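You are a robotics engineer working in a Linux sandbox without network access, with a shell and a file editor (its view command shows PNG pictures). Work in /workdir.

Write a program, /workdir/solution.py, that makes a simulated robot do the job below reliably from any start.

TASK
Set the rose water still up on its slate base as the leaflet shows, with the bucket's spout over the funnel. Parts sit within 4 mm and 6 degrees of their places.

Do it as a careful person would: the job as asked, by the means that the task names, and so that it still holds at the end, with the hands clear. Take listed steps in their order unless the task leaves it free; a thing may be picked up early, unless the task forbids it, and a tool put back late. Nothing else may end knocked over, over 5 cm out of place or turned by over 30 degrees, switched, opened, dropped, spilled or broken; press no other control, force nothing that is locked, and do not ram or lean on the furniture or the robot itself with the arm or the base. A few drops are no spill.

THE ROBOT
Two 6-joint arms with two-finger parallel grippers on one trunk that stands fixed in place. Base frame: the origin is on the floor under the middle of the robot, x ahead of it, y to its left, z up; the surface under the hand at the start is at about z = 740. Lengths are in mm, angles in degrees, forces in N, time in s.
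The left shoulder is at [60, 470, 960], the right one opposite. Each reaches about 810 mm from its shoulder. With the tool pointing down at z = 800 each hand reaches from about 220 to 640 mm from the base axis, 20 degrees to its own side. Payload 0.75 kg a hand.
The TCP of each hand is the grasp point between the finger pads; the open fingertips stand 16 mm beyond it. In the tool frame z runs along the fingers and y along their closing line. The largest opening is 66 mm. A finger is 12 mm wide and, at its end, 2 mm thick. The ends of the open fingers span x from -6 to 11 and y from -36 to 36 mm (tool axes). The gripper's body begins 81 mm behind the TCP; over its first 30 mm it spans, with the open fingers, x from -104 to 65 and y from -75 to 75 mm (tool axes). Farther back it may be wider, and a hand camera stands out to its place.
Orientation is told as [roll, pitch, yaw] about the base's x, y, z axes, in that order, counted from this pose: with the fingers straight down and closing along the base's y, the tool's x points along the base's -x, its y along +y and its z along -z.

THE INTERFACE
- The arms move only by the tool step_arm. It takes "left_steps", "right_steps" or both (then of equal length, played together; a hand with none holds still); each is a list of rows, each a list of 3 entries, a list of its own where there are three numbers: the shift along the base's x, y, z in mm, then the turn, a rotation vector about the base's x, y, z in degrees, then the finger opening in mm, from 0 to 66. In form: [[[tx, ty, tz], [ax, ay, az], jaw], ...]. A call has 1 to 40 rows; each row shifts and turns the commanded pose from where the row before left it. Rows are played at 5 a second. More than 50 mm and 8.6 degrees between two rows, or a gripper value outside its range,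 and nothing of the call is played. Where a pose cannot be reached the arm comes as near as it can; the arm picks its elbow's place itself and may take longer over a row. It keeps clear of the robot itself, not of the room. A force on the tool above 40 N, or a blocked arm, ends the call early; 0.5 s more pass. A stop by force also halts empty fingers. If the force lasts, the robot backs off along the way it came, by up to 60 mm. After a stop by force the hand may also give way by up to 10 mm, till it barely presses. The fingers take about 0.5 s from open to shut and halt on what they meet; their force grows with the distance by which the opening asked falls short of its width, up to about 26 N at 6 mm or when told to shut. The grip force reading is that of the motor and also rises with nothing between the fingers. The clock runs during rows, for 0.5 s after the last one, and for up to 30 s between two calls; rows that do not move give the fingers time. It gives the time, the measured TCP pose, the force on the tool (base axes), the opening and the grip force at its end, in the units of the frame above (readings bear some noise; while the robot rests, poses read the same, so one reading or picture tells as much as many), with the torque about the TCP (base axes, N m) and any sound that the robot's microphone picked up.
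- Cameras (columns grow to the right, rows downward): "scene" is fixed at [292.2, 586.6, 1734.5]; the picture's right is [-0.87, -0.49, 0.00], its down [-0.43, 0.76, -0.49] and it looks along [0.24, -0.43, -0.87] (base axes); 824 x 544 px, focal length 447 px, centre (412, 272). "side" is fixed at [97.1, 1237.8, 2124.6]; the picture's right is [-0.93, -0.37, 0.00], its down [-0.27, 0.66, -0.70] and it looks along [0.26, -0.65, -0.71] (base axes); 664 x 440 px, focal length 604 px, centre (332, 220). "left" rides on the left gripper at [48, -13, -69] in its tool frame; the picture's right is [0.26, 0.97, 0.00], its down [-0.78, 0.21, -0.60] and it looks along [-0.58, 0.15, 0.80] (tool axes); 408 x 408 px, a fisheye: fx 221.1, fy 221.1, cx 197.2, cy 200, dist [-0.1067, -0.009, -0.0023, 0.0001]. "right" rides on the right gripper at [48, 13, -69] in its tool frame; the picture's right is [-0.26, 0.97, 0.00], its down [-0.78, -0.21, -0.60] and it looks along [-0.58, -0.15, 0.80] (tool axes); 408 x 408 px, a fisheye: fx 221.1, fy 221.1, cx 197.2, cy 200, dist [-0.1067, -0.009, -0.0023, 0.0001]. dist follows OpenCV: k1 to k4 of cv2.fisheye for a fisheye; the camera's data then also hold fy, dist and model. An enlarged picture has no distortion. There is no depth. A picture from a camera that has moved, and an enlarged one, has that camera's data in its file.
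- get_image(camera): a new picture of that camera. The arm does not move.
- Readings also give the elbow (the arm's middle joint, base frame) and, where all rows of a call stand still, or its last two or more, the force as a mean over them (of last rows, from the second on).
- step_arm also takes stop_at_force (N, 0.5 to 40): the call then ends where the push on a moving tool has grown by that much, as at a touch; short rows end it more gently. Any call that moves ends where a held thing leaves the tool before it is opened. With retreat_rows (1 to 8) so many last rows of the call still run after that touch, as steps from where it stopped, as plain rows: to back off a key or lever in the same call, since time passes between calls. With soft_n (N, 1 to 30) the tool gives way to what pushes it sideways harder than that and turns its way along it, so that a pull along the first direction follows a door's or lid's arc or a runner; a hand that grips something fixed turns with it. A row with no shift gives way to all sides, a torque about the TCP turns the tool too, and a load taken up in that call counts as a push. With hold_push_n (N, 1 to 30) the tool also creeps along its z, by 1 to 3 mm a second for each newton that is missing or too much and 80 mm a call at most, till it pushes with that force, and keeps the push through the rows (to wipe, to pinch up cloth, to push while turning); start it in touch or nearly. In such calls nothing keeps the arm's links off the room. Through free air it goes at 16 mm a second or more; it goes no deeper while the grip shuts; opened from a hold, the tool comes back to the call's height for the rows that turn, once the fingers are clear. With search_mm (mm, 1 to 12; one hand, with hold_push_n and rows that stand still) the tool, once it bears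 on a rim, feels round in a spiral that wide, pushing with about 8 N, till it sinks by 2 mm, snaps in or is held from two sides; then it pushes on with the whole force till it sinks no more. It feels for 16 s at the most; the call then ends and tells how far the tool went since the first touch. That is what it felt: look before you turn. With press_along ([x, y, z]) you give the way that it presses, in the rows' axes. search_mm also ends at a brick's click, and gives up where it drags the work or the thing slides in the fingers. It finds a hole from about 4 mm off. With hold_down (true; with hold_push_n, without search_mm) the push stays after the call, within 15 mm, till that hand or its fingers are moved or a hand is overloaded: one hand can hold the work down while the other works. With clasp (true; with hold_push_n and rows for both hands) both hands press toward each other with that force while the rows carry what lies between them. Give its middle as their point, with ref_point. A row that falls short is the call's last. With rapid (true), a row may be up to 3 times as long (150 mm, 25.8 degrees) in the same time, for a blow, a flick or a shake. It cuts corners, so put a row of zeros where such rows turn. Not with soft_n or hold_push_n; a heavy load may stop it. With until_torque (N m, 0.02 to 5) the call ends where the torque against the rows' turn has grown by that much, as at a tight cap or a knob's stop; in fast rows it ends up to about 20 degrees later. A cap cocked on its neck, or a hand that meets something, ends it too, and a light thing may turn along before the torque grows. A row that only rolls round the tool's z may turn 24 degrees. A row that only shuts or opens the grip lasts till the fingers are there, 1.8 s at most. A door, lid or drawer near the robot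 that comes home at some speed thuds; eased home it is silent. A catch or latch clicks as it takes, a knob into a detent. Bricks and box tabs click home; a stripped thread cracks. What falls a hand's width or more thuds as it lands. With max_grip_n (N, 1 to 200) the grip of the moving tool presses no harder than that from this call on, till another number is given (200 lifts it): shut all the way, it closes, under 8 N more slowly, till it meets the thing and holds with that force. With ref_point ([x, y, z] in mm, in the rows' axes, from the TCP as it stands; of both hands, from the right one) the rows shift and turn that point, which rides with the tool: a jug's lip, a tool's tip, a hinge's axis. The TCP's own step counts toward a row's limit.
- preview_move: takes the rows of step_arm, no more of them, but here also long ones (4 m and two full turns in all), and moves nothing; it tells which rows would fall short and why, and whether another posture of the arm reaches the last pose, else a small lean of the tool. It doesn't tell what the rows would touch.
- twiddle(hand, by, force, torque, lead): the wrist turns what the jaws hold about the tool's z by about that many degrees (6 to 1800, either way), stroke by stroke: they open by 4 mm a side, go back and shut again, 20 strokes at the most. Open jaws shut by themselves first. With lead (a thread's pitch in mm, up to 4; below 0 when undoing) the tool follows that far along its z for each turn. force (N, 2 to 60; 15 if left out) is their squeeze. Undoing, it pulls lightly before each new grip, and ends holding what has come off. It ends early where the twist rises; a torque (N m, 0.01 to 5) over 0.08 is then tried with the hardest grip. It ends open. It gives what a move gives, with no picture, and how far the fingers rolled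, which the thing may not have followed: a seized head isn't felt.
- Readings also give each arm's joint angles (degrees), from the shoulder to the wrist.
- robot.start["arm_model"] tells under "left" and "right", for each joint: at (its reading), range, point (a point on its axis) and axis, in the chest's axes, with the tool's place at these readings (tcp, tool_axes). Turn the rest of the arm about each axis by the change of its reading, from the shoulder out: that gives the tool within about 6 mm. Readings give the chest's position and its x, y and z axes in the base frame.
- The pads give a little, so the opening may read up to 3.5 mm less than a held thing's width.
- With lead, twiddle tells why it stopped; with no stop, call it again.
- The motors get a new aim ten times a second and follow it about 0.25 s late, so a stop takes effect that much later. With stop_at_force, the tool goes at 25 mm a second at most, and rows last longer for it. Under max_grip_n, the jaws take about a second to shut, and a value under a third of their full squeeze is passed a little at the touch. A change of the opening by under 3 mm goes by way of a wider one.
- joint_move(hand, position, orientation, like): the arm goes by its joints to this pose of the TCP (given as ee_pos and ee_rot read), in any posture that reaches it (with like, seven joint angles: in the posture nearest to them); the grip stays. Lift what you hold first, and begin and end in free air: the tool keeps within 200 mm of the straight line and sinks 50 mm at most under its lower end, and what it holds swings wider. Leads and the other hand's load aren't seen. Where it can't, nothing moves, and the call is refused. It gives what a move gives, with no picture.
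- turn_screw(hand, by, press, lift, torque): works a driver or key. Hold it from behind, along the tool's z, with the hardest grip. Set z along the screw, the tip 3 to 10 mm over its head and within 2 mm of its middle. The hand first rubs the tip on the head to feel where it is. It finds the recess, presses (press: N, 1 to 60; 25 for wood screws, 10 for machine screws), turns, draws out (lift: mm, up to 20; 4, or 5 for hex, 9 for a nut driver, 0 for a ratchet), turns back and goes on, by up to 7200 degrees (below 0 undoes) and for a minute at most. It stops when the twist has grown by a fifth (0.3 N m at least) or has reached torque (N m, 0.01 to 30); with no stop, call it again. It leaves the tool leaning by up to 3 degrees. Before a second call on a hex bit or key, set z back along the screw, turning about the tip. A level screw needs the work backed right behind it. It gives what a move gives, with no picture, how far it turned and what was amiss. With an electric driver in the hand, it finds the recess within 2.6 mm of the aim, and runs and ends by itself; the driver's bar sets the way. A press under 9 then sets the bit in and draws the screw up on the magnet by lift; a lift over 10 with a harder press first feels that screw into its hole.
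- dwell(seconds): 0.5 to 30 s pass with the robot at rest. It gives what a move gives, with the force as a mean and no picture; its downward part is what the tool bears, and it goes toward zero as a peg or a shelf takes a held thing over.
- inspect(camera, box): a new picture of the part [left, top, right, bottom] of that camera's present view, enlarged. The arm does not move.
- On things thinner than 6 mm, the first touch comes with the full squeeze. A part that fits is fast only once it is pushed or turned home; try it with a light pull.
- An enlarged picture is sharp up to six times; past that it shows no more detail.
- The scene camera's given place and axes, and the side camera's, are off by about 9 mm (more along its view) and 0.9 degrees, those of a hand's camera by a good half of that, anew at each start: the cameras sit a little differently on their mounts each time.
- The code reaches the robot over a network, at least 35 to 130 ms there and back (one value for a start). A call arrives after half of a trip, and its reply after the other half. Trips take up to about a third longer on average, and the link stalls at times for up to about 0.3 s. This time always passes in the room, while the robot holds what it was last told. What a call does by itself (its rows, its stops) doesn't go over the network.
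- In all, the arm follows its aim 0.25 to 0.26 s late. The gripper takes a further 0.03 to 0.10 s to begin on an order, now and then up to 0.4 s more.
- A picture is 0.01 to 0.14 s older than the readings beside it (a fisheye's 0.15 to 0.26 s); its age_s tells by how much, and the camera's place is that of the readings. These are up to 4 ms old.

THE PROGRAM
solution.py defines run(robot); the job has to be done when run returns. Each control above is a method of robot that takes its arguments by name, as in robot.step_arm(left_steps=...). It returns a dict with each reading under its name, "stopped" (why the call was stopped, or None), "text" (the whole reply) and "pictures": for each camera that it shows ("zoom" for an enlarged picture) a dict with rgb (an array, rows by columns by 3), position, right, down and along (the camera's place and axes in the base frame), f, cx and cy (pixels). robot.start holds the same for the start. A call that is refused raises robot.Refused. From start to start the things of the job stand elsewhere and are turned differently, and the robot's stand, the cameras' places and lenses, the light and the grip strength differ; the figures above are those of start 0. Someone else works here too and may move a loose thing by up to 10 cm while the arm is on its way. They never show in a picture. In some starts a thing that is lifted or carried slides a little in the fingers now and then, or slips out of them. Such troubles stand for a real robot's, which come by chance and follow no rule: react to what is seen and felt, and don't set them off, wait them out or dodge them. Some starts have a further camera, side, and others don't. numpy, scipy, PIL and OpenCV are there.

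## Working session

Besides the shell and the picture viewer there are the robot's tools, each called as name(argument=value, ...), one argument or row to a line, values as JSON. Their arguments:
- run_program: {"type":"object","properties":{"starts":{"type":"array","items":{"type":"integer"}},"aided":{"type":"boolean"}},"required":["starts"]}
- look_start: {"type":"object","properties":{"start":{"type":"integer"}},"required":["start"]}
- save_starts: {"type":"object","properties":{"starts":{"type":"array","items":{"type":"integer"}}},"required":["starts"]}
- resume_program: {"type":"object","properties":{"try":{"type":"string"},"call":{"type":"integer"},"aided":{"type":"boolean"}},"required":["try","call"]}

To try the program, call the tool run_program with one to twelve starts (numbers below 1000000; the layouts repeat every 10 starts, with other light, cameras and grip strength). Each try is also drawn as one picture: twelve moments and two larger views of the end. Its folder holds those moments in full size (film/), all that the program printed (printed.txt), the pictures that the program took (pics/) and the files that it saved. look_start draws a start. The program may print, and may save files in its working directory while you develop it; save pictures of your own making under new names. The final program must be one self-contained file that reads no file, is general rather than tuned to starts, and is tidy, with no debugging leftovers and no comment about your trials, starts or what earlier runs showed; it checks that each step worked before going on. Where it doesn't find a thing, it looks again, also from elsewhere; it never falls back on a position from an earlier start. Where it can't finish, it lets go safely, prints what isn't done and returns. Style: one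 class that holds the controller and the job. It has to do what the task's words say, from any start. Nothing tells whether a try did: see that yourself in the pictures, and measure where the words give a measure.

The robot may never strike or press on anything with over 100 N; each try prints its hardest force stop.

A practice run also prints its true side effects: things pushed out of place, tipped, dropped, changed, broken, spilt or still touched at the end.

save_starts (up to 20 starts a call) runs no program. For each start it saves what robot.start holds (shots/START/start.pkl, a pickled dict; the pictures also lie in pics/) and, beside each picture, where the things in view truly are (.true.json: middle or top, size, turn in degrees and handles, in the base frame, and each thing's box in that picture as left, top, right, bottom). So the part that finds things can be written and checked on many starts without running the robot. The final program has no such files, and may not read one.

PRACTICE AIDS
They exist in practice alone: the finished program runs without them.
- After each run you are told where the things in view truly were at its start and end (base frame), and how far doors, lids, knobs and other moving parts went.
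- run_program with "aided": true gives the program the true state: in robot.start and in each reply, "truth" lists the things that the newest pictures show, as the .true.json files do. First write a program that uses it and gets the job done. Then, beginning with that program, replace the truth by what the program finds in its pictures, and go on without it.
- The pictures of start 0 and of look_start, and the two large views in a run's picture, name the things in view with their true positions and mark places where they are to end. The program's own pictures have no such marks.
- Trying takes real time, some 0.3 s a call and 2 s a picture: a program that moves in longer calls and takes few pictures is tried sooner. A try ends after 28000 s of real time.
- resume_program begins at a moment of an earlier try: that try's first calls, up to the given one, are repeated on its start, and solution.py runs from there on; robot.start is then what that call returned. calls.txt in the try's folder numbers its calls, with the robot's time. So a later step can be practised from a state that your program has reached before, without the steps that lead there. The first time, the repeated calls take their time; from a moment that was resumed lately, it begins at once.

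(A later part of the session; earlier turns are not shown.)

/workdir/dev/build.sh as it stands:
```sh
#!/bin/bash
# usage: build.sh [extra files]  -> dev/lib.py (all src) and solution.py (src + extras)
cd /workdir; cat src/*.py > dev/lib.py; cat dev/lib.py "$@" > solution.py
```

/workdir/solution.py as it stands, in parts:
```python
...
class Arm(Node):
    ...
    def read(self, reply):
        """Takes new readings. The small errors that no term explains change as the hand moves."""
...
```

```bash
cd /workdir; cat src/g_job.py
```

```text
# ------------------------------------------------------------------------- job

WHOLE_TABLE = [((570, 0), (310, 620))]
TRIES = 9
TILES = [((x, y), (135, 225)) for x in (395, 660) for y in (-445, 0, 445)]


class Trouble(Exception):
    """A step did not work."""


class StillBuilder:
    """Holds the robot's controls and builds the still with them."""

    def __init__(self, robot):
        self.robot, self.scene = robot, Scene(robot.start)
        self.planner = Planner(self.scene)
        self.rests = {arm: self.planner.rest_postures(arm)[0] for arm in self.scene.arms}
        self.places = grid_of(range(300, 780, 40), range(-640, 641, 40), TABLE + 25)
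        self.unseen = np.ones(len(self.places))

    # -- moving

    def take_readings(self, reply):
        for arm in self.scene.arms:
            arm.read(reply)

    def anchor(self, arm):
        """Gives the motors a known aim, where the arm now is."""
        aim = arm.aim_for(arm.joints)
        pose, s = arm.shoulder @ links(aim[None])[2][0], arm.side
        try:
            self.take_readings(self.robot.joint_move(
                hand=arm.name, position=pose[:3, 3].tolist(),
                orientation=Rotation.from_matrix(pose[:3, :3] @ DOWN).as_euler("xyz", degrees=True).tolist(),
                like=np.insert(aim / DEG * [-s, 1, 1, -s, 1, -s], 2, 0).tolist()))
            arm.aim, arm.adrift = aim, False
        except self.robot.Refused:
            pass

    def play(self, arm, aims, jaws):
        """Sends the motors through the aims, one to a row."""
        poses, rows = links(np.vstack([arm.aim, aims]))[2], []
        for a, b, jaw in zip(poses, poses[1:], jaws):
            twist = twist_between(a, b, a[:3, 3])
            parts = int(max(norm(twist[:3]) / 48, norm(twist[3:]) / (8.4 * DEG))) + 1
            rows += [[(twist[:3] / parts).tolist(), (twist[3:] / parts / DEG).tolist(), float(jaw)]] * parts
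        arm.aim, arm.jaw = aims[-1], jaws[-1]
        for first in range(0, len(rows), 40):
            reply = self.robot.step_arm(**{arm.name + "_steps": rows[first:first + 40]})
            self.take_readings(reply)
            if reply["stopped"]:
                arm.aim, arm.adrift = arm.aim_for(arm.joints), True
                raise Trouble(f"the {arm.name} arm was stopped: {reply['stopped']}")

    def follow(self, arm, legs, pace, free):
        """Moves along legs, each a run of postures, easing in and out; in `free` air it learns from the miss."""
        aims = []
        for leg in legs:
            steps = np.diff(links(leg)[2][:, :3, 3], axis=0)
            rows = 1.57 * len(steps) * max(norm(steps).max() / pace, norm(np.diff(leg, axis=0)).max() / (9 * DEG))
            way = np.clip((leg[-1] - leg[len(leg) // 2]) / (.07 * DEG), -1, 1)
            for place in (1 - np.cos(np.linspace(0, np.pi, int(rows) + 4)[1:])) / 2 * len(steps):
                joints = np.array([np.interp(place, range(len(leg)), angles) for angles in leg.T])
                aims.append(arm.aim_for(joints, way))
        self.play(arm, aims + aims[-1:] * 2, [arm.jaw] * (len(aims) + 2))
        sent, reached = links(np.array([legs[-1][-1], arm.joints]))[2]
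        miss = twist_between(sent, reached, sent[:3, 3])
        if norm(miss[:3]) > 18 or norm(miss[3:]) > 4 * DEG:
            arm.adrift = True
        elif free:
            lesson = .35 * np.clip(legs[-1][-1] - arm.joints, -DEG, DEG)
            arm.bias = np.clip(arm.bias + lesson, -2 * DEG, 2 * DEG)

    def reach(self, arm, pose, pace=14, free=True):
        """Takes the hand straight to a pose near by."""
        start = arm.tool.pose
        twist = twist_between(start, pose, start[:3, 3])
        leg = arm.solve(np.array([nudge(start, share * twist, start[:3, 3]) for share in np.linspace(0, 1, 7)]))
        if not in_range(leg[1:], -4 * DEG).all() or np.abs(np.diff(leg, axis=0)).max() > 25 * DEG:
            raise Trouble(f"a place is beyond the {arm.name} arm's reach")
        self.follow(arm, [leg], pace, free)

    def travel(self, arm, joints, opening=None):
        """Takes the arm to a posture by a way that is clear."""
        if arm.adrift:
            self.anchor(arm)
        arm.jaw = arm.jaw if opening is None else opening
        for berth, tipping in ((14, 35), (10, 70), (4, 180), (1, 180)):
            path = self.planner.route(arm, joints, round(arm.grip.width if arm.held else arm.jaw), berth, tipping * DEG)
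            if path is not None:
                break
        else:
            raise Trouble(f"no clear way was found for the {arm.name} arm")
        self.follow(arm, [np.linspace(a, b, 7) for a, b in zip(path, path[1:])], 32 if arm.held else 44, True)
        if arm.adrift and np.abs(joints - arm.joints).max() < 10 * DEG:
            self.anchor(arm)
            self.follow(arm, [np.linspace(arm.joints, joints, 7)], 14, True)
        if arm.adrift:
            raise Trouble(f"the {arm.name} arm did not get where it was sent")

    def park(self, arm):
        if np.abs(self.rests[arm] - arm.joints).max() > 8 * DEG:
            self.travel(arm, self.rests[arm])

    def work_jaws(self, arm, openings):
        self.play(arm, [arm.aim] * len(openings), openings)

    # -- looking

    def photograph(self, name, box, patch=None):
        return Picture(self.robot.inspect(camera=name, box=box)["pictures"]["zoom"], self.scene.cameras[name], patch)

    def look(self, name, things, points, slack=2.0, bar=GOOD_FIT):
        """Looks at the points with a camera, and there for each of the things; gives what `track` tells."""
        scene, box = self.scene, None
        if len(points):
            doubt = scene.doubt(things[0], scene.cameras[name], points.mean(0))
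            box = scene.window(name, points, 6 + 2 * slack + 2 * doubt)
        if box is None:
            return [None] * len(things)
        picture = self.photograph(name, box)
        return [scene.track(picture, thing, slack if thing is things[0] or thing.kind.on and not thing.seated else .4, bar)
                for thing in things]

    def look_at(self, name, thing, others=(), slack=2.0, bar=GOOD_FIT):
        """Whether a camera sees the thing about where it is believed; it also takes in the others."""
        return self.look(name, [thing, *others], self.scene.in_sight(name, thing), slack, bar)[0]

    def look_at_seat(self, name, thing, slack=1.0):
        """Looks at a thing and at its sockets together; tells which of them were seen."""
        scene, supports = self.scene, self.scene.supports(thing)
        spots = [scene.in_sight(name, one) for one in [thing, *supports]]
        if name in scene.fixed and len(spots[0]) < .15 * len(thing.kind.skin):
            return [None] * len(spots)
        spots[1:] = [points[norm(points - socket) < 75] for points, socket in zip(spots[1:], scene.sockets(thing))]
        others = [one for one in scene.known([thing, *supports]) if one.seated or one.name == "slate"]
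        return self.look(name, [thing, *supports, *others], np.vstack(spots), slack)[:len(spots)]

    def calibrate_fingers(self, arm, opening):
        """Looks at the hand's own fingertips at an opening."""
        if abs(arm.opening - opening) > 3:
            self.work_jaws(arm, [opening] * 4)
        tips = finger_shape(round(arm.opening)).point
        box = self.scene.window(arm.name, apply(arm.tool.pose, tips[tips[:, 2] > -20]), 9)
        return self.scene.find_fingers(self.photograph(arm.name, box), arm)

    # -- finding

    def scout(self, name, patches, things, bar, levels=(0, 0, 1, 2)):
        """Searches patches of the table, each a middle and two half sizes, for things not yet known."""
        scene, pictures = self.scene, []
        for patch in patches:
            (x, y), (deep, wide) = patch
            marks = [grid_of(np.linspace(x - deep, x + deep, 7), np.linspace(y - wide, y + wide, 7), z)
                     for z in (TABLE, TABLE + 90)]
            box = scene.window(name, np.vstack(marks), 40)
            pictures += [self.photograph(name, box, patch)] if box else []
        for picture in pictures:
            for thing in scene.known():
                if np.all(np.abs(thing.centre[:2] - picture.patch[0]) < np.add(picture.patch[1], thing.shape.radius)):
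                    scene.track(picture, thing)
        for level in levels:
            for thing in scene.discover(pictures, things, level, bar - .06):
                thing.known = not thing.kind.on or bool(self.look_at(name, thing, slack=3, bar=bar - .05))
        for picture in pictures if any(thing.kind.on for thing in things) else ():
            places = apply(inverse(picture.camera.pose), self.places)
            within = np.all(np.abs(self.places[:, :2] - picture.patch[0]) <= picture.patch[1], 1)
            self.unseen[within & picture.shows(places) & ~scene.screen_of(picture, None)(places)] *= .3

    def scout_from_afar(self, things, patches, levels=(0, 0, 1, 2)):
        """Searches with the fixed cameras, the arms out of their way."""
        for name in self.scene.fixed:
            if not all(thing.known for thing in things):
                for arm in self.scene.arms:
                    self.park(arm)
                self.scout(name, patches, things, GOOD_FIND, levels)

    def view(self, arm, points, distance, but=()):
        """Takes a hand to where its camera sees the points."""
        self.park(self.scene.other(arm))
        joints = self.planner.viewpoint(arm, points, distance, but)
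        if joints is None:
            raise Trouble(f"the {arm.name} hand has no view of a place")
        self.travel(arm, joints, OPEN)

    def look_closely(self, thing):
        """Looks at a thing and its neighbours with the nearer hand's camera, from a new side."""
        arm = self.scene.arms[int(thing.centre[1] < 0)]
        with suppress(Trouble):
            self.view(arm, apply(thing.pose, thing.kind.skin), 230, [thing])
            if self.look_at(arm.name, thing, self.neighbours(thing), slack=4) is False:
                thing.known = False

    def scout_by_hand(self, things, rounds):
        """Looks with the hands' cameras where the things are likeliest to be, till all are found."""
        near = cdist(self.places, self.places) < 135
        for number in range(rounds):
            if all(thing.known for thing in things):
                return
            best = np.argmax(near @ self.unseen)
            points = self.places[near[best] & (self.unseen >= .4 * self.unseen[near[best]].max())]
            arm = self.scene.arms[int(points[:, 1].mean() < 0)]
            with suppress(Trouble):
                self.view(arm, points, 360)
                bar = GOOD_FIND - .06 * (number >= rounds / 2)
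                for group, half in (([thing for thing in things if not thing.kind.on], 330), (things, 125)):
                    if not all(thing.known for thing in group):
                        self.scout(arm.name, [(self.places[best, :2], (half, half))], group, bar)
            self.unseen[near[best]] *= .7

    def survey(self):
        """Finds the furniture and the parts, and learns how the cameras and the arms' readings err."""
        scene, slate = self.scene, self.scene.things["slate"]
        self.scout_from_afar([thing for thing in scene.things.values() if not thing.kind.on], WHOLE_TABLE, (0, 0))
        self.scout_from_afar(scene.parts, TILES, (0, 0, 1))
        self.scout_from_afar(scene.parts, TILES, (1, 2))
        self.scout_by_hand([slate], 10)
        if not slate.known:
            raise Trouble("the slate was not found")
        for arm in reversed(scene.arms):
            for opening, aside in ((OPEN, 300), (24, 0), (OPEN, 0)):
                points = slate.centre + EY * aside * arm.side + grid_of((-130, 0, 130), (-130, 0, 130), 0)
                with suppress(Trouble):
                    self.view(arm, points, 330, [slate])
                    self.calibrate_fingers(arm, opening)
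                    self.look(arm.name, scene.known(), points, 3)
        self.scout_by_hand(list(scene.things.values()), 16)
        self.planner.floor = TABLE

    def search(self, thing, rounds):
        """Finds a thing again: in its seat, near where it was last believed, or anywhere."""
        scene, last = self.scene, thing.centre
        self.unseen = .02 + np.exp(-.5 * (norm((self.places - last)[:, :2]) / 110) ** 2)
        for arm in scene.arms:
            self.park(arm)
        if thing.kind.on and all(one.seated or not one.kind.on for one in scene.supports(thing)):
            pose = thing.pose
            thing.put(scene.seat(thing), spread(1.5, 2), scene.supports(thing)[0])
            if any(self.look_at(name, thing, bar=GOOD_FIND) for name in scene.fixed):
                return
            thing.put(pose, spread(50, 30))
            thing.known = False
        self.scout_from_afar([thing], [(last[:2], (150, 190))] if thing.kind.on else WHOLE_TABLE)
        self.scout_by_hand([thing], min(rounds, 2))
        self.scout_from_afar([thing], TILES)
        self.scout_by_hand([thing], rounds)

    def review(self, wanted):
        """Looks whether the loose things still stand where they are believed, and finds those that do not."""
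        scene, lost = self.scene, [wanted]
        for side in (1, -1):
            loose = [thing for thing in scene.known() if not thing.seated and thing.kind.rough < .5
                     and side * thing.centre[1] > 0]
            points = [apply(thing.pose, thing.kind.skin) for thing in loose]
            for thing, seen in zip(loose, self.look("scene", loose, np.vstack(points)) if loose else ()):
                if seen is False and not any(self.look_at(name, thing, slack=4) for name in scene.fixed):
                    thing.known = False
                    lost.insert(0, thing)
        for thing in lost:
            if not thing.known:
                self.search(thing, 14)
        for name in scene.fixed if wanted.known and wanted.kind.keyed else ():
            self.look_at(name, wanted)
        for _ in range(3):
            if wanted.known and wanted.kind.detail and not wanted.turn_seen:
                self.look_closely(wanted)

    # -- handling

    def neighbours(self, thing):
        return [other for other in self.scene.known([thing])
                if other.shape.distance(apply(inverse(other.pose), thing.centre[None]))[0] < 90 and other.kind.rough < 1]

    def pick(self, thing, arm, grip, tool):
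        """Looks at the thing on the way in, pinches it and lifts it."""
        scene, planner, own = self.scene, self.planner, inverse(thing.pose) @ tool
        self.park(scene.other(arm))
        starts = arm.solve(np.array([grip.backed(tool, back) for back in (95, 70, BACK)]))
        usable = in_range(starts) & (planner.room(arm, starts, grip.opening) > 3) | [False, False, True]
        self.travel(arm, starts[np.argmax(usable)], grip.opening)
        for back in (32, 12):
            if not (self.look_at(arm.name, thing, self.neighbours(thing)) or self.look_at(arm.name, thing, slack=8)):
                thing.known = False
                raise Trouble(f"the {thing.name} is not where it was")
            now = thing.pose @ own
            if norm(now[:3, 3] - tool[:3, 3]) > 25 or np.isinf(planner.rate(arm, now[None], grip, thing, LIFT, 1.5)):
                raise Trouble(f"the {thing.name} needs another grip")
            self.reach(arm, grip.backed(now, back))
        for back, limits in ((12, (2.5, 1.8, 5)), (0, (2.2, 4, 2.2))):
            for _ in range(4):
                goal = grip.backed(thing.pose @ own, back)
                if np.all(np.abs(apply(inverse(goal), arm.tool.pose[:3, 3])) < limits):
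                    break
                self.reach(arm, goal, 8, back > 0)
        self.work_jaws(arm, list(np.linspace(grip.opening, max(grip.width - 8, 0), 6)[1:]) + [0] * 3)
        thing.failed.append(tool)
        if not -5 < arm.opening - grip.width < 2.5:
            thing.loosen(spread(4, 6))
            raise Trouble(f"the fingers did not close squarely on the {thing.name}")
        arm.held, arm.grip, arm.origin, thing.seated = thing, grip, thing.pose, False
        in_socket = scene.offset(thing, scene.seat(thing))[0] < 15
        scene.note_pinched(thing, arm)
        self.reach(arm, shift(EZ * (thing.kind.depth + HOVER if in_socket else LIFT)) @ arm.tool.pose, 10)
        self.find_in_hand(arm)

    def feel_grip(self, arm):
        """Makes sure that the thing is still between the fingers."""
        thing = arm.held
        if arm.opening < arm.grip.width - 6 and not self.look_at(arm.name, thing, slack=4):
            arm.held, thing.known = None, False
            thing.hand_to(None, spread(1, 1))
            raise Trouble(f"the {thing.name} left the fingers")

    def find_in_hand(self, arm):
        """Sees how the thing lies in the fingers; it may have slid, or swung about their closing line."""
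        thing, tool = arm.held, arm.tool.pose
        self.feel_grip(arm)
        if self.look_at(arm.name, thing, slack=1.5):
            return
        pivot, pose, axes = apply(thing.pose, arm.grip.site[:3, 3]), thing.pose, both(tool[:3, :3])
        for angle in (0, 15, -15, 35, -35, 55, -55, 80, -80):
            swung = nudge(pose, np.r_[0, 0, 0, tool[:3, 1] * angle * DEG], pivot)
            thing.put(swung, axes @ spread((4, 1, 4), (2, 8, 2)) @ axes.T, arm.tool, arm.tool)
            if self.look_at(arm.name, thing, bar=GOOD_FIND - .05):
                return
        thing.put(pose, axes @ spread((3, 1, 3), (2, 6, 2)) @ axes.T, arm.tool, arm.tool)
        if not any(self.look_at(name, thing, slack=3) for name in self.scene.fixed):
            raise Trouble(f"the {thing.name} was not seen in the hand")

    def let_go(self, arm):
        """Opens the fingers gently and draws the hand back along them."""
        thing, opening = arm.held, arm.grip.opening
        self.work_jaws(arm, list(np.linspace(max(arm.opening - 3, 0), opening, 5)) + [opening])
        arm.held = None
        thing.hand_to(None, spread(1.5, 2))
        self.reach(arm, arm.grip.backed(arm.tool.pose, BACK))

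    def set_down(self, arm, pose):
        """Stands the held thing on a free spot."""
        thing, spin = arm.held, self.planner.choose_turn(arm, pose, HOVER)
        if spin is None:
            raise Trouble(f"the {thing.name} cannot be set down as it lies in the hand")
        self.travel(arm, arm.solve((shift(EZ * HOVER) @ pose @ spin @ inverse(thing.local))[None])[0])
        for height in (6, 0, -.5, -1.5):
            if height > -1:
                self.find_in_hand(arm)
            self.reach(arm, shift(EZ * height) @ pose @ spin @ inverse(thing.local), 8, height > 0)
            if self.scene.offset(thing, pose)[1] < .8:
                break
        self.let_go(arm)
        thing.failed.clear()
        if not self.look_at(arm.name, thing, slack=3):
            thing.known = False

    def insert(self, arm):
        """Lowers the held thing into its socket in small steps, each checked by eye."""
        scene, thing = self.scene, arm.held
        depth = thing.kind.depth
        spin = self.planner.choose_turn(arm, scene.seat(thing), depth + HOVER)
        if spin is None:
            raise Trouble(f"the {thing.name} cannot be put in as it lies in the hand")

        def hand_at(height):
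            return shift(EZ * height) @ scene.seat(thing) @ spin @ inverse(thing.local)

        self.travel(arm, arm.solve(hand_at(depth + HOVER)[None])[0])
        for support in scene.supports(thing):
            support.loosen(spread((.4, .4, .02), (.02, .02, .1)))
        wanted, height = depth + HOVER, np.inf
        for _ in range(24):
            self.feel_grip(arm)
            seen = self.look_at_seat(arm.name, thing)
            if not seen[0] and wanted > depth:
                self.find_in_hand(arm)
            if wanted > depth and (wanted > depth + 10 or not all(seen)):
                views = [seen] + [self.look_at_seat(name, thing) for name in scene.fixed]
                if any(sights.count(False) > 1 and not any(sights) for sights in list(zip(*views))[1:]):
                    raise Trouble(f"the place for the {thing.name} is not where it was")
            before, (aside, height, lean) = height, scene.offset(thing, scene.seat(thing))
            self.trace(f"wanted {wanted:.1f} aside {aside:.1f} height {height:.1f} lean {lean / DEG:.1f} seen {seen}")
            inside = height < depth - 3 and aside < 3.5
            if lean > 20 * DEG:
                raise Trouble(f"the {thing.name} has turned in the fingers")
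            if aside < 3.5 and height < (3.2 if wanted < -5 else 1.5):
                return self.let_go(arm)
            if wanted < depth and (height > before - 1 or not inside):
                wanted = wanted - 5 if height - wanted < 11 and aside < 2.5 + inside else depth + 5
            elif inside:
                wanted = max(height - 22, min(wanted, 2) - 4)
            else:
                wanted = depth + 5 if height > depth + 9 or aside > 1.8 else depth - 7
            self.reach(arm, hand_at(wanted), 8, wanted > depth)
        raise Trouble(f"the {thing.name} does not go in")

    def check_seated(self, thing, cameras):
        """Whether the thing is seen to stand in its place."""
        scene = self.scene
        seen = [self.look_at_seat(name, thing, 2.5)[0] for name in cameras]
        aside, height, lean = scene.offset(thing, scene.seat(thing))
        self.trace(f"check aside {aside:.1f} height {height:.1f} lean {lean / DEG:.1f} seen {seen}")
        if not any(seen):
            thing.known = False
        elif scene.is_home(thing):
            scene.note_seated(thing)
        return thing.seated

    def stow(self, arm):
        """Gets rid of the held thing gently: on a free spot, or else where it was taken from."""
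        scene, thing = self.scene, arm.held
        aside, height, _ = scene.offset(thing, scene.seat(thing))
        if aside < 25 and height < thing.kind.depth + HOVER - 5:
            with suppress(Trouble):
                self.reach(arm, shift(EZ * (thing.kind.depth + HOVER - height)) @ arm.tool.pose, 8)
        for spot in [*self.planner.free_spots(thing), arm.origin]:
            if arm.held:
                with suppress(Trouble):
                    self.set_down(arm, spot)

    def recover(self):
        """Leaves both hands empty and clear after a step has gone wrong."""
        for arm in self.scene.arms:
            with suppress(Trouble):
                if arm.held:
                    self.feel_grip(arm)
                    self.stow(arm)
            with suppress(Trouble):
                if arm.held:
                    self.let_go(arm)
                elif self.planner.room(arm, arm.joints[None], round(arm.opening))[0] < 3:
                    self.work_jaws(arm, [max(arm.jaw, min(OPEN, arm.opening + 14))] * 4)
                    self.reach(arm, arm.tool.pose @ shift(-EZ * BACK))

    def check_still(self):
        """Looks with the arms out of the way whether the slate and the parts on it are still in their places."""
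        scene, slate = self.scene, self.scene.things["slate"]
        for arm in scene.arms:
            self.park(arm)
        for thing in [slate] + [part for part in scene.parts if part.seated]:
            if thing is slate or all(one.seated or one is slate for one in scene.supports(thing)):
                seen = [self.look_at(name, thing, slack=1.5) for name in scene.fixed]
                if False in seen and not any(seen):
                    self.look_closely(thing)
                if thing is slate and not thing.known:
                    self.search(slate, 6)
                if thing is slate or thing.known and scene.is_home(thing):
                    continue
            thing.seated = False
            thing.hand_to(None, spread(1, 1))

    def install(self, thing):
        """Brings one part to its place, or to a stopover on the way there."""
        scene = self.scene
        self.review(thing)
        if not thing.known:
            raise Trouble(f"the {thing.name} was not found")
        if scene.offset(thing, scene.seat(thing))[0] < 4 and self.check_seated(thing, scene.fixed):
            return
        plan = self.planner.plan(thing)
        if plan is None:
            self.look_closely(thing)
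            raise Trouble(f"no grip takes the {thing.name} to its place")
        arm, grip, tool, stopover = plan
        self.pick(thing, arm, grip, tool)
        if stopover is None:
            self.insert(arm)
            self.check_seated(thing, [arm.name] + scene.fixed)
        else:
            self.set_down(arm, stopover)

    def assemble(self):
        """Takes the first part that is not in its place, again and again, till a last look finds none."""
        tries = Counter()
        while todo := [part for part in self.scene.parts if not part.seated]:
            tries[todo[0]] += 1
            if tries[todo[0]] > TRIES:
                return
            try:
                self.install(todo[0])
                if todo[0].seated and len(todo) == 1:
                    self.check_still()
            except Trouble as trouble:
                print(trouble)
                self.recover()
                with suppress(Trouble):
                    self.check_still()

    def run(self):
        """Finds everything, then puts the parts together in the leaflet's order."""
        try:
            self.survey()
            self.assemble()
        except (Trouble, self.robot.Refused) as trouble:
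            print(trouble)
            self.recover()
        for arm in self.scene.arms:
            with suppress(Trouble):
                self.park(arm)
        missing = [part.name for part in self.scene.parts if not part.seated]
        print("Not in place: " + ", ".join(missing) if missing else "The still is set up.")
```

```bash
cd /workdir; dev/build.sh dev/wrap.py; echo '{"limit":3300}' > dev/conf.json; cat dev/wrap.py | head -150; python -c "import ast;ast.parse(open('solution.py').read())"; wc solution.py
```

```text
# ---- dev wrapper
import os, sys, types, pickle, time, json, glob, traceback
np.set_printoptions(precision=1, suppress=True, linewidth=200)
CONF = json.load(open('/workdir/dev/conf.json'))
START = int(os.getcwd().split('start')[-1])
LOG = open('log.txt', 'w', buffering=1)
T0 = time.time(); REC = open('rec.pkl', 'wb')
def log(*a): print('%4.0f/%3.0f' % (time.time() - T0, time.process_time()), *a, file=LOG)
KINDS = list_kinds(); list_kinds = lambda: KINDS
class Pk(pickle.Pickler):
    def persistent_id(s, o):
        if isinstance(o, Kind): return ('k', KINDS.index(o))
        if isinstance(o, Shape): return ('s', [k.shape for k in KINDS].index(o))
        if isinstance(o, Spy): return ('r', 0)
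class Upk(pickle.Unpickler):
    def persistent_load(s, p): return KINDS[p[1]] if p[0] == 'k' else KINDS[p[1]].shape if p[0] == 's' else s.robot
    def find_class(s, m, n): return globals()[n] if n in globals() and not m.startswith(('numpy', 'scipy')) else super().find_class(m, n)
class Spy:
    def __init__(s, r): s.r, s.start, s.Refused, s.n = r, r.start, r.Refused, 0
    def __getattr__(s, name):
        def call(**k):
            s.n += 1
            try: rep = getattr(s.r, name)(**k)
            except s.Refused as e: log('REFUSED', name, e); raise
            REC.write(pickle.dumps((s.n, name, k, {a: ({c: {x: y for x, y in p.items() if x != 'rgb'} for c, p in b.items()} if a == 'pictures' else b) for a, b in rep.items() if a != 'text'}))); REC.flush()
            if name in ('step_arm', 'joint_move'):
                h = k.get('hand') or ('left' if 'left_steps' in k else 'right'); rows = k.get(h + '_steps', [])
                log(f'#{s.n} {h[0]} rows {len(rows)} pos', np.array(rep[h + '_ee_pos']), 'F', np.array(rep[h + '_ft_force']), 'w', rep[h + '_grip_width'], rep['stopped'] or '', [l for l in rep.get('text', '').split('\n') if 'ound' in l or 'heard' in l] or '')
            return rep
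        return call
CUR = dict(pic=None, im=None, name='', line='')
def flush_pic():
    if CUR['im'] is not None: cv2.imwrite(f"ov/{CUR['name']}.jpg", CUR['im']); log('  ' + CUR['name'], CUR['line'])
    CUR.update(pic=None, im=None, line='')
def mark(pic, fit, ok):
    if CUR['pic'] is not pic:
        flush_pic(); CUR.update(pic=pic, im=pic.rgb[:, :, ::-1].copy(), name=pic.tag)
    if fit is not None and hasattr(fit, 'outline'):
        for a, b in fit.outline.pixels.astype(int):
            if 0 <= a < pic.size[0] and 0 <= b < pic.size[1]: CUR['im'][b, a] = (0, 255, 0) if ok else (0, 0, 255)
_track, _fingers = Scene.track, Scene.find_fingers
def track(s, pic, t, *a):
    s.last = None; was = t.centre; ok = _track(s, pic, t, *a); f = s.last; s.last = None
    mark(pic, f, ok)
    if f is not None: CUR['line'] += ' | %s %s q%.2f s%.2f' % (t.name[:7], {True: '+', False: '-', None: '?'}[ok], f.quality, f.share) + (' x%.0f d%.1f' % (f.surprise, norm(t.centre - was)) if hasattr(f, 'surprise') else '')
    return ok
def fingers(s, pic, arm):
    ok = _fingers(s, pic, arm); f = s.last; s.last = None; mark(pic, f, ok); CUR['line'] += ' fingers q%.2f cam %s' % (f.quality, arm.camera.local[:3, 3]); return ok
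Scene.track, Scene.find_fingers = track, fingers
def _init(s, text): Exception.__init__(s, text); flush_pic(); log('>> TROUBLE', text)
Trouble.__init__ = _init
_disc = Scene.discover
def discover(s, pics, things, level, bar):
    for t in _disc(s, pics, things, level, bar):
        text = f'found {t.name} L{level} {t.centre} tilt {np.degrees(np.arccos(t.pose[2, 2])):.0f} q{t.quality:.2f}'
        yield t
        flush_pic(); log('>>', text, '->', t.known, '%.2f' % t.quality)
Scene.discover = discover
def dkey(n):
    if 'board' in n: return n.replace(' parts', '')
    return next(k for k in ('slate', 'stand', 'pot', 'burner', 'wick holder', 'sieve', 'column', 'basket', 'dome', 'bottle', 'funnel', 'pillar', 'bucket', 'coil', 'pipe', '') if k in n)
class Dev(StillBuilder):
    def trace(s, text): flush_pic(); log('>>', text)
    def photograph(s, name, box, patch=None):
        p = super().photograph(name, box, patch); p.tag = '%04d_%s' % (s.robot.n, name); return p
    def save(s, tag):
        with open(f'ck_{tag}.pkl', 'wb') as f: Pk(f).dump((s.robot.n, s.__dict__))
        s.trace(f'CHECKPOINT {tag} call {s.robot.n}')
    def report(s):
        tr = {dkey(t['name']): t for f in glob.glob(f'/workdir/shots/{START % 10}/pics/*.true.json') for t in json.load(open(f))['things']}; out = []
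        for n, t in s.scene.things.items():
            if not t.known: out.append(n + ' MISSING'); continue
            if n not in tr: log(n, t.centre); continue
            P = apply(t.pose, t.shape.point); e = (P.min(0) + P.max(0)) / 2 - tr[n]['centre'] if tr[n]['tilt'] > 2 else t.centre - tr[n]['centre']
            tilt = np.degrees(np.arccos(t.pose[2, 2])); log(n, e, 'tilt %.0f/%.0f' % (tilt, tr[n]['tilt']))
            if norm(e) > 22 or abs(tilt - tr[n]['tilt']) > 6: out.append('%s %s t%.0f/%.0f' % (n, e, tilt, tr[n]['tilt']))
        print('survey %.0fs cpu %.0f' % (time.time() - T0, time.process_time()), out)
    def survey(s):
        if not getattr(s, 'surveyed', False): super().survey(); s.surveyed = True; s.report()
    def install(s, t):
        tag = t.name.split()[0]; k = s.__dict__.setdefault('cks', Counter()); k[tag] += 1
        s.save(tag + (str(k[tag]) if k[tag] > 1 else ''))
        if t.name == CONF.get('stop') or time.time() - T0 > CONF.get('limit', 1e9): raise KeyError('dev stop')
        super().install(t)
    def check_still(s):
        super().check_still(); s.trace('STILL ' + ' '.join('%s %.1f/%.1f/%.1f' % (t.name[:4], *(np.array(s.scene.offset(t, s.scene.seat(t))) * [1, 1, 1 / DEG])) for t in s.scene.parts if t.seated))
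    def pick(s, t, arm, grip, tool):
        s.trace(f'PICK {t.name} {arm.name} width {grip.width} tilt {grip.tilt / DEG:.0f} cost {grip.cost:.1f} at {t.centre} q {arm.solve(tool[None])[0] / DEG}')
        super().pick(t, arm, grip, tool)
        own = inverse(tool) @ s.planned; d = twist_between(own, t.local, apply(own, grip.site[:3, 3]))
        s.trace(f'in hand: shift {d[:3]} turn {d[3:] / DEG} width {arm.opening}')
_plan = Planner.plan
def plan(s, t):
    r = _plan(s, t); Dev.planned = t.pose.copy(); log('planned', t.name, None if r is None or r[3] is None else r[3][:3, 3]); return r
Planner.plan = plan
def run(robot):
    os.makedirs('ov', exist_ok=True); robot = Spy(robot)
    m = types.ModuleType(__name__); m.__dict__.update(globals()); sys.modules[__name__] = m
    if CONF.get('resume'):
        u = Upk(open(CONF['resume'] if isinstance(CONF['resume'], str) else CONF['resume'][str(START)], 'rb')); u.robot = robot; robot.n, d = u.load(); b = Dev.__new__(Dev); b.__dict__ = d
        for a in b.scene.arms: a.bias = getattr(a, 'bias', np.zeros(6))
    else: b = Dev(robot); pickle.dump(robot.start, open('start.pkl', 'wb'))
    try: b.run()
    except Exception: traceback.print_exc(limit=-3)
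    flush_pic(); print('end %.0fs cpu %.0f calls %d seated' % (time.time() - T0, time.process_time(), robot.n), sum(t.seated for t in b.scene.parts))
  2136  13995 117265 solution.py
```

run_program(
  starts=[71,72,73,74,76,77],
)

```text
start 71: the program ran to its end; ended at 995 s after 559 calls; force stops 0; side effects: none; picture: runs/016_start71/film.png
truly, at the start (base frame, mm): slate still base middle [654.0, -107.0, 757.0], turned -6.0 degrees; spirit burner middle [505.0, 17.0, 752.0], turned 65.0 degrees; brass wick holder middle [355.0, 283.0, 762.0], turned 48.0 degrees; black pot stand middle [362.0, 435.0, 768.0], turned 126.0 degrees; copper pot middle [388.0, 3.0, 779.0], turned -19.0 degrees; sieve plate middle [453.0, 230.0, 762.0], turned -90.0 degrees; copper column middle [498.0, 460.0, 766.0], turned -1.0 degrees; rose petal basket middle [622.0, 62.0, 769.0], turned -111.0 degrees; onion dome middle [690.0, 349.0, 764.0], turned 112.0 degrees; rose water bottle middle [410.0, -359.0, 795.0], turned 128.0 degrees; drip funnel middle [703.0, -313.0, 761.0], turned 69.0 degrees; wooden pillar middle [772.0, -396.0, 808.0], turned -139.0 degrees; cooling bucket middle [523.0, -327.0, 790.0], turned -21.0 degrees; cooling coil middle [317.0, -374.0, 786.0], turned 104.0 degrees; arched steam pipe middle [417.0, -491.0, 768.0], turned 129.0 degrees; boiler parts board middle [490.0, 245.0, 748.0], turned -90.0 degrees
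truly, at the end (base frame, mm): slate still base middle [654.0, -107.0, 757.0], turned -6.0 degrees; spirit burner middle [562.0, -98.0, 770.0], turned 31.0 degrees; brass wick holder middle [562.0, -98.0, 784.0], turned 47.0 degrees; black pot stand middle [562.0, -98.0, 786.0], turned -14.0 degrees; copper pot middle [563.0, -99.0, 841.0], turned -39.0 degrees; sieve plate middle [563.0, -99.0, 877.0], turned 161.0 degrees; copper column middle [563.0, -99.0, 904.0], turned -169.0 degrees; rose petal basket middle [564.0, -99.0, 923.0], turned -128.0 degrees; onion dome middle [563.0, -99.0, 959.0], turned 30.0 degrees; rose water bottle middle [753.0, -117.0, 804.0], turned 25.0 degrees; drip funnel middle [752.0, -117.0, 851.0], turned 48.0 degrees; wooden pillar middle [682.0, -110.0, 826.0], turned -104.0 degrees; cooling bucket middle [705.0, -112.0, 924.0], turned -5.0 degrees; cooling coil middle [682.0, -110.0, 943.0], turned 29.0 degrees; arched steam pipe middle [623.0, -104.0, 1002.0], turned -5.0 degrees
survey 194s cpu 41 []
the bottle needs another grip
The still is set up.
end 1807s cpu 209 calls 559 seated 14

start 72: the program ran to its end; ended at 1007 s after 522 calls; force stops 0; side effects: none; picture: runs/016_start72/film.png
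truly, at the start (base frame, mm): slate still base middle [537.0, -17.0, 757.0], turned 85.0 degrees; spirit burner middle [355.0, -149.0, 752.0], turned 59.0 degrees; brass wick holder middle [607.0, 277.0, 753.0], turned -34.0 degrees; black pot stand middle [284.0, 412.0, 773.0], turned 30.0 degrees; copper pot middle [425.0, 230.0, 788.0], turned -90.0 degrees; sieve plate middle [306.0, 120.0, 753.0], turned -49.0 degrees; copper column middle [581.0, 459.0, 776.0], turned 148.0 degrees; rose petal basket middle [379.0, 436.0, 774.0], turned -164.0 degrees; onion dome middle [639.0, 208.0, 769.0], turned -76.0 degrees; rose water bottle middle [433.0, -340.0, 795.0], turned 12.0 degrees; drip funnel middle [304.0, -291.0, 770.0], turned -115.0 degrees; wooden pillar middle [579.0, -393.0, 817.0], turned 150.0 degrees; cooling bucket middle [313.0, -529.0, 764.0], turned -172.0 degrees; cooling coil middle [567.0, -511.0, 786.0], turned 112.0 degrees; arched steam pipe middle [367.0, -2.0, 764.0], turned -144.0 degrees; boiler parts board middle [440.0, 295.0, 748.0], turned -90.0 degrees
truly, at the end (base frame, mm): slate still base middle [537.0, -17.0, 757.0], turned 85.0 degrees; spirit burner middle [528.0, -108.0, 770.0], turned 25.0 degrees; brass wick holder middle [528.0, -108.0, 784.0], turned -119.0 degrees; black pot stand middle [527.0, -108.0, 786.0], turned 152.0 degrees; copper pot middle [527.0, -108.0, 841.0], turned -23.0 degrees; sieve plate middle [528.0, -107.0, 877.0], turned -92.0 degrees; copper column middle [528.0, -107.0, 904.0], turned 161.0 degrees; rose petal basket middle [528.0, -106.0, 923.0], turned 23.0 degrees; onion dome middle [528.0, -107.0, 959.0], turned -63.0 degrees; rose water bottle middle [546.0, 82.0, 804.0],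 turned -67.0 degrees; drip funnel middle [546.0, 83.0, 851.0], turned 85.0 degrees; wooden pillar middle [540.0, 11.0, 826.0], turned 57.0 degrees; cooling bucket middle [542.0, 34.0, 924.0], turned 84.0 degrees; cooling coil middle [541.0, 12.0, 943.0], turned 90.0 degrees; arched steam pipe middle [535.0, -48.0, 1002.0], turned -96.0 degrees; cooler parts board middle [444.0, -323.0, 752.0], turned -90.0 degrees
survey 245s cpu 68 []
the right arm was stopped: stopped in row 10 (right hand): the held thing left the tool; the commanded pose is now the measured one
The still is set up.
end 1766s cpu 221 calls 522 seated 14

start 73: the program ran to its end; ended at 818 s after 465 calls; force stops 0; side effects: none; picture: runs/016_start73/film.png
truly, at the start (base frame, mm): slate still base middle [513.0, -120.0, 757.0], turned -89.0 degrees; spirit burner middle [399.0, -165.0, 752.0], turned 167.0 degrees; brass wick holder middle [432.0, 212.0, 762.0], turned -114.0 degrees; black pot stand middle [400.0, 340.0, 775.0], turned -112.0 degrees; copper pot middle [451.0, 108.0, 788.0], turned -94.0 degrees; sieve plate middle [382.0, -42.0, 753.0], turned -56.0 degrees; copper column middle [547.0, 419.0, 766.0], turned 177.0 degrees; rose petal basket middle [584.0, 156.0, 778.0], turned 80.0 degrees; onion dome middle [492.0, 208.0, 780.0], turned -5.0 degrees; rose water bottle middle [743.0, -533.0, 786.0], turned 180.0 degrees; drip funnel middle [354.0, -346.0, 770.0], turned -73.0 degrees; wooden pillar middle [593.0, -629.0, 764.0], turned -7.0 degrees; cooling bucket middle [419.0, -542.0, 792.0], turned 141.0 degrees; cooling coil middle [374.0, -243.0, 786.0], turned 157.0 degrees; arched steam pipe middle [733.0, -263.0, 764.0], turned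 -130.0 degrees; cooler parts board middle [479.0, -437.0, 752.0], turned -88.0 degrees
truly, at the end (base frame, mm): slate still base middle [513.0, -120.0, 757.0], turned -89.0 degrees; spirit burner middle [513.0, -28.0, 770.0], turned 169.0 degrees; brass wick holder middle [512.0, -29.0, 784.0], turned -149.0 degrees; black pot stand middle [513.0, -28.0, 786.0], turned -16.0 degrees; copper pot middle [513.0, -28.0, 841.0], turned -98.0 degrees; sieve plate middle [513.0, -28.0, 877.0], turned -69.0 degrees; copper column middle [513.0, -28.0, 904.0], turned 6.0 degrees; rose petal basket middle [514.0, -29.0, 923.0], turned 10.0 degrees; onion dome middle [514.0, -28.0, 959.0], turned -111.0 degrees; rose water bottle middle [515.0, -220.0, 804.0], turned -139.0 degrees; drip funnel middle [515.0, -219.0, 851.0], turned -89.0 degrees; wooden pillar middle [514.0, -148.0, 826.0], turned -22.0 degrees; cooling bucket middle [515.0, -171.0, 924.0], turned -88.0 degrees; cooling coil middle [514.0, -148.0, 943.0], turned -68.0 degrees; arched steam pipe middle [514.0, -88.0, 1002.0], turned -90.0 degrees; cooler parts board middle [479.0, -437.0, 752.0], turned -88.0 degrees
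survey 165s cpu 35 ['stand [ 8.6 13.1  7.9] t27/17']
the sieve is not where it was
The still is set up.
end 1522s cpu 186 calls 465 seated 14

start 74: the program ran to its end; ended at 947 s after 492 calls; force stops 0; side effects: none; picture: runs/016_start74/film.png
truly, at the start (base frame, mm): slate still base middle [510.0, -70.0, 757.0], turned -90.0 degrees; spirit burner middle [663.0, -89.0, 752.0], turned -23.0 degrees; brass wick holder middle [428.0, 112.0, 753.0], turned -100.0 degrees; black pot stand middle [331.0, 305.0, 774.0], turned -36.0 degrees; copper pot middle [504.0, 261.0, 788.0], turned 27.0 degrees; sieve plate middle [383.0, 60.0, 753.0], turned -9.0 degrees; copper column middle [493.0, 365.0, 785.0], turned 81.0 degrees; rose petal basket middle [376.0, 459.0, 769.0], turned -95.0 degrees; onion dome middle [617.0, 267.0, 780.0], turned -41.0 degrees; rose water bottle middle [453.0, -265.0, 795.0], turned -62.0 degrees; drip funnel middle [471.0, -381.0, 770.0], turned -116.0 degrees; wooden pillar middle [624.0, -596.0, 764.0], turned -1.0 degrees; cooling bucket middle [712.0, -288.0, 764.0], turned 70.0 degrees; cooling coil middle [349.0, -34.0, 786.0], turned 91.0 degrees; arched steam pipe middle [406.0, -108.0, 764.0], turned -98.0 degrees; boiler parts board middle [490.0, 245.0, 748.0], turned -90.0 degrees
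truly, at the end (base frame, mm): slate still base middle [510.0, -70.0, 757.0], turned -90.0 degrees; spirit burner middle [510.0, 22.0, 770.0], turned 13.0 degrees; brass wick holder middle [510.0, 22.0, 784.0], turned -116.0 degrees; black pot stand middle [510.0, 22.0, 786.0], turned 105.0 degrees; copper pot middle [510.0, 23.0, 841.0], turned 22.0 degrees; sieve plate middle [510.0, 23.0, 877.0], turned -16.0 degrees; copper column middle [510.0, 23.0, 904.0], turned -170.0 degrees; rose petal basket middle [511.0, 22.0, 923.0], turned 2.0 degrees; onion dome middle [510.0, 23.0, 959.0], turned -66.0 degrees; rose water bottle middle [510.0, -170.0, 804.0], turned -55.0 degrees; drip funnel middle [511.0, -170.0, 851.0], turned -102.0 degrees; wooden pillar middle [510.0, -98.0, 826.0], turned 52.0 degrees; cooling bucket middle [510.0, -121.0, 924.0], turned -89.0 degrees; cooling coil middle [511.0, -98.0, 943.0], turned 77.0 degrees; arched steam pipe middle [511.0, -38.0, 1002.0], turned -90.0 degrees
survey 220s cpu 54 []
The still is set up.
end 1672s cpu 232 calls 492 seated 14

start 76: the program ran to its end; ended at 1089 s after 612 calls; force stops 0; side effects: none; picture: runs/016_start76/film.png
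truly, at the start (base frame, mm): slate still base middle [583.0, -78.0, 757.0], turned 173.0 degrees; spirit burner middle [555.0, 208.0, 761.0], turned 158.0 degrees; brass wick holder middle [310.0, 66.0, 753.0], turned 124.0 degrees; black pot stand middle [479.0, 487.0, 768.0], turned 60.0 degrees; copper pot middle [524.0, 353.0, 788.0], turned -73.0 degrees; sieve plate middle [307.0, 482.0, 753.0], turned 29.0 degrees; copper column middle [503.0, 52.0, 776.0], turned -11.0 degrees; rose petal basket middle [329.0, 335.0, 778.0], turned 13.0 degrees; onion dome middle [580.0, 61.0, 771.0], turned -3.0 degrees; rose water bottle middle [333.0, -113.0, 786.0], turned -47.0 degrees; drip funnel middle [306.0, -458.0, 753.0], turned 108.0 degrees; wooden pillar middle [637.0, -265.0, 808.0], turned -57.0 degrees; cooling bucket middle [443.0, -217.0, 790.0], turned -2.0 degrees; cooling coil middle [665.0, -375.0, 786.0], turned 80.0 degrees; arched steam pipe middle [318.0, -317.0, 768.0], turned -37.0 degrees; cooler parts board middle [434.0, -322.0, 752.0], turned -91.0 degrees
truly, at the end (base frame, mm): slate still base middle [583.0, -78.0, 757.0], turned 173.0 degrees; spirit burner middle [675.0, -89.0, 770.0], turned 60.0 degrees; brass wick holder middle [675.0, -89.0, 784.0], turned 35.0 degrees; black pot stand middle [674.0, -89.0, 786.0], turned 31.0 degrees; copper pot middle [675.0, -89.0, 841.0], turned 145.0 degrees; sieve plate middle [675.0, -88.0, 877.0], turned -96.0 degrees; copper column middle [675.0, -89.0, 904.0], turned -18.0 degrees; rose petal basket middle [676.0, -88.0, 923.0], turned -79.0 degrees; onion dome middle [675.0, -89.0, 959.0], turned -13.0 degrees; rose water bottle middle [483.0, -66.0, 804.0], turned -55.0 degrees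; drip funnel middle [484.0, -66.0, 851.0], turned -6.0 degrees; wooden pillar middle [556.0, -75.0, 826.0], turned -49.0 degrees; cooling bucket middle [533.0, -72.0, 924.0], turned 172.0 degrees; cooling coil middle [556.0, -75.0, 943.0], turned 105.0 degrees; arched steam pipe middle [615.0, -81.0, 1002.0], turned 173.0 degrees; boiler parts board middle [440.0, 295.0, 748.0], turned -90.0 degrees
survey 182s cpu 37 []
The still is set up.
end 1983s cpu 222 calls 612 seated 14

start 77: the program ran to its end; ended at 1002 s after 635 calls; force stops 0; side effects: none; picture: runs/016_start77/film.png
truly, at the start (base frame, mm): slate still base middle [488.0, -5.0, 757.0], turned -13.0 degrees; spirit burner middle [467.0, 375.0, 761.0], turned -5.0 degrees; brass wick holder middle [495.0, 448.0, 753.0], turned -69.0 degrees; black pot stand middle [594.0, 282.0, 777.0], turned 71.0 degrees; copper pot middle [443.0, 167.0, 788.0], turned -177.0 degrees; sieve plate middle [536.0, 151.0, 762.0], turned -137.0 degrees; copper column middle [615.0, 170.0, 785.0], turned 100.0 degrees; rose petal basket middle [518.0, 300.0, 778.0], turned -87.0 degrees; onion dome middle [621.0, 479.0, 771.0], turned -113.0 degrees; rose water bottle middle [316.0, -286.0, 786.0], turned -86.0 degrees; drip funnel middle [368.0, -160.0, 761.0], turned -83.0 degrees; wooden pillar middle [692.0, -175.0, 808.0], turned -167.0 degrees; cooling bucket middle [605.0, -435.0, 790.0], turned -169.0 degrees; cooling coil middle [490.0, -165.0, 786.0], turned 118.0 degrees; arched steam pipe middle [420.0, -275.0, 768.0], turned 98.0 degrees; cooler parts board middle [494.0, -352.0, 752.0], turned -91.0 degrees
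truly, at the end (base frame, mm): slate still base middle [488.0, -5.0, 757.0], turned -13.0 degrees; spirit burner middle [399.0, 15.0, 770.0], turned -54.0 degrees; brass wick holder middle [399.0, 15.0, 784.0], turned -125.0 degrees; black pot stand middle [398.0, 16.0, 786.0], turned 63.0 degrees; copper pot middle [398.0, 16.0, 841.0], turned 165.0 degrees; sieve plate middle [399.0, 16.0, 877.0], turned -157.0 degrees; copper column middle [398.0, 15.0, 904.0], turned 91.0 degrees; rose petal basket middle [398.0, 15.0, 923.0], turned -119.0 degrees; onion dome middle [399.0, 15.0, 959.0], turned -170.0 degrees; rose water bottle middle [586.0, -28.0, 804.0], turned 119.0 degrees; drip funnel middle [587.0, -28.0, 851.0], turned -73.0 degrees; wooden pillar middle [516.0, -12.0, 826.0], turned -130.0 degrees; cooling bucket middle [538.0, -17.0, 924.0], turned -14.0 degrees; cooling coil middle [516.0, -12.0, 943.0], turned 31.0 degrees; arched steam pipe middle [458.0, 2.0, 1002.0], turned -13.0 degrees
survey 157s cpu 28 []
the left arm was stopped: stopped in row 10 (left hand): the held thing left the tool; the commanded pose is now the measured one
the left arm was stopped: stopped in row 13 (left hand): the held thing left the tool; the commanded pose is now the measured one
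The still is set up.
end 2016s cpu 242 calls 635 seated 14
```

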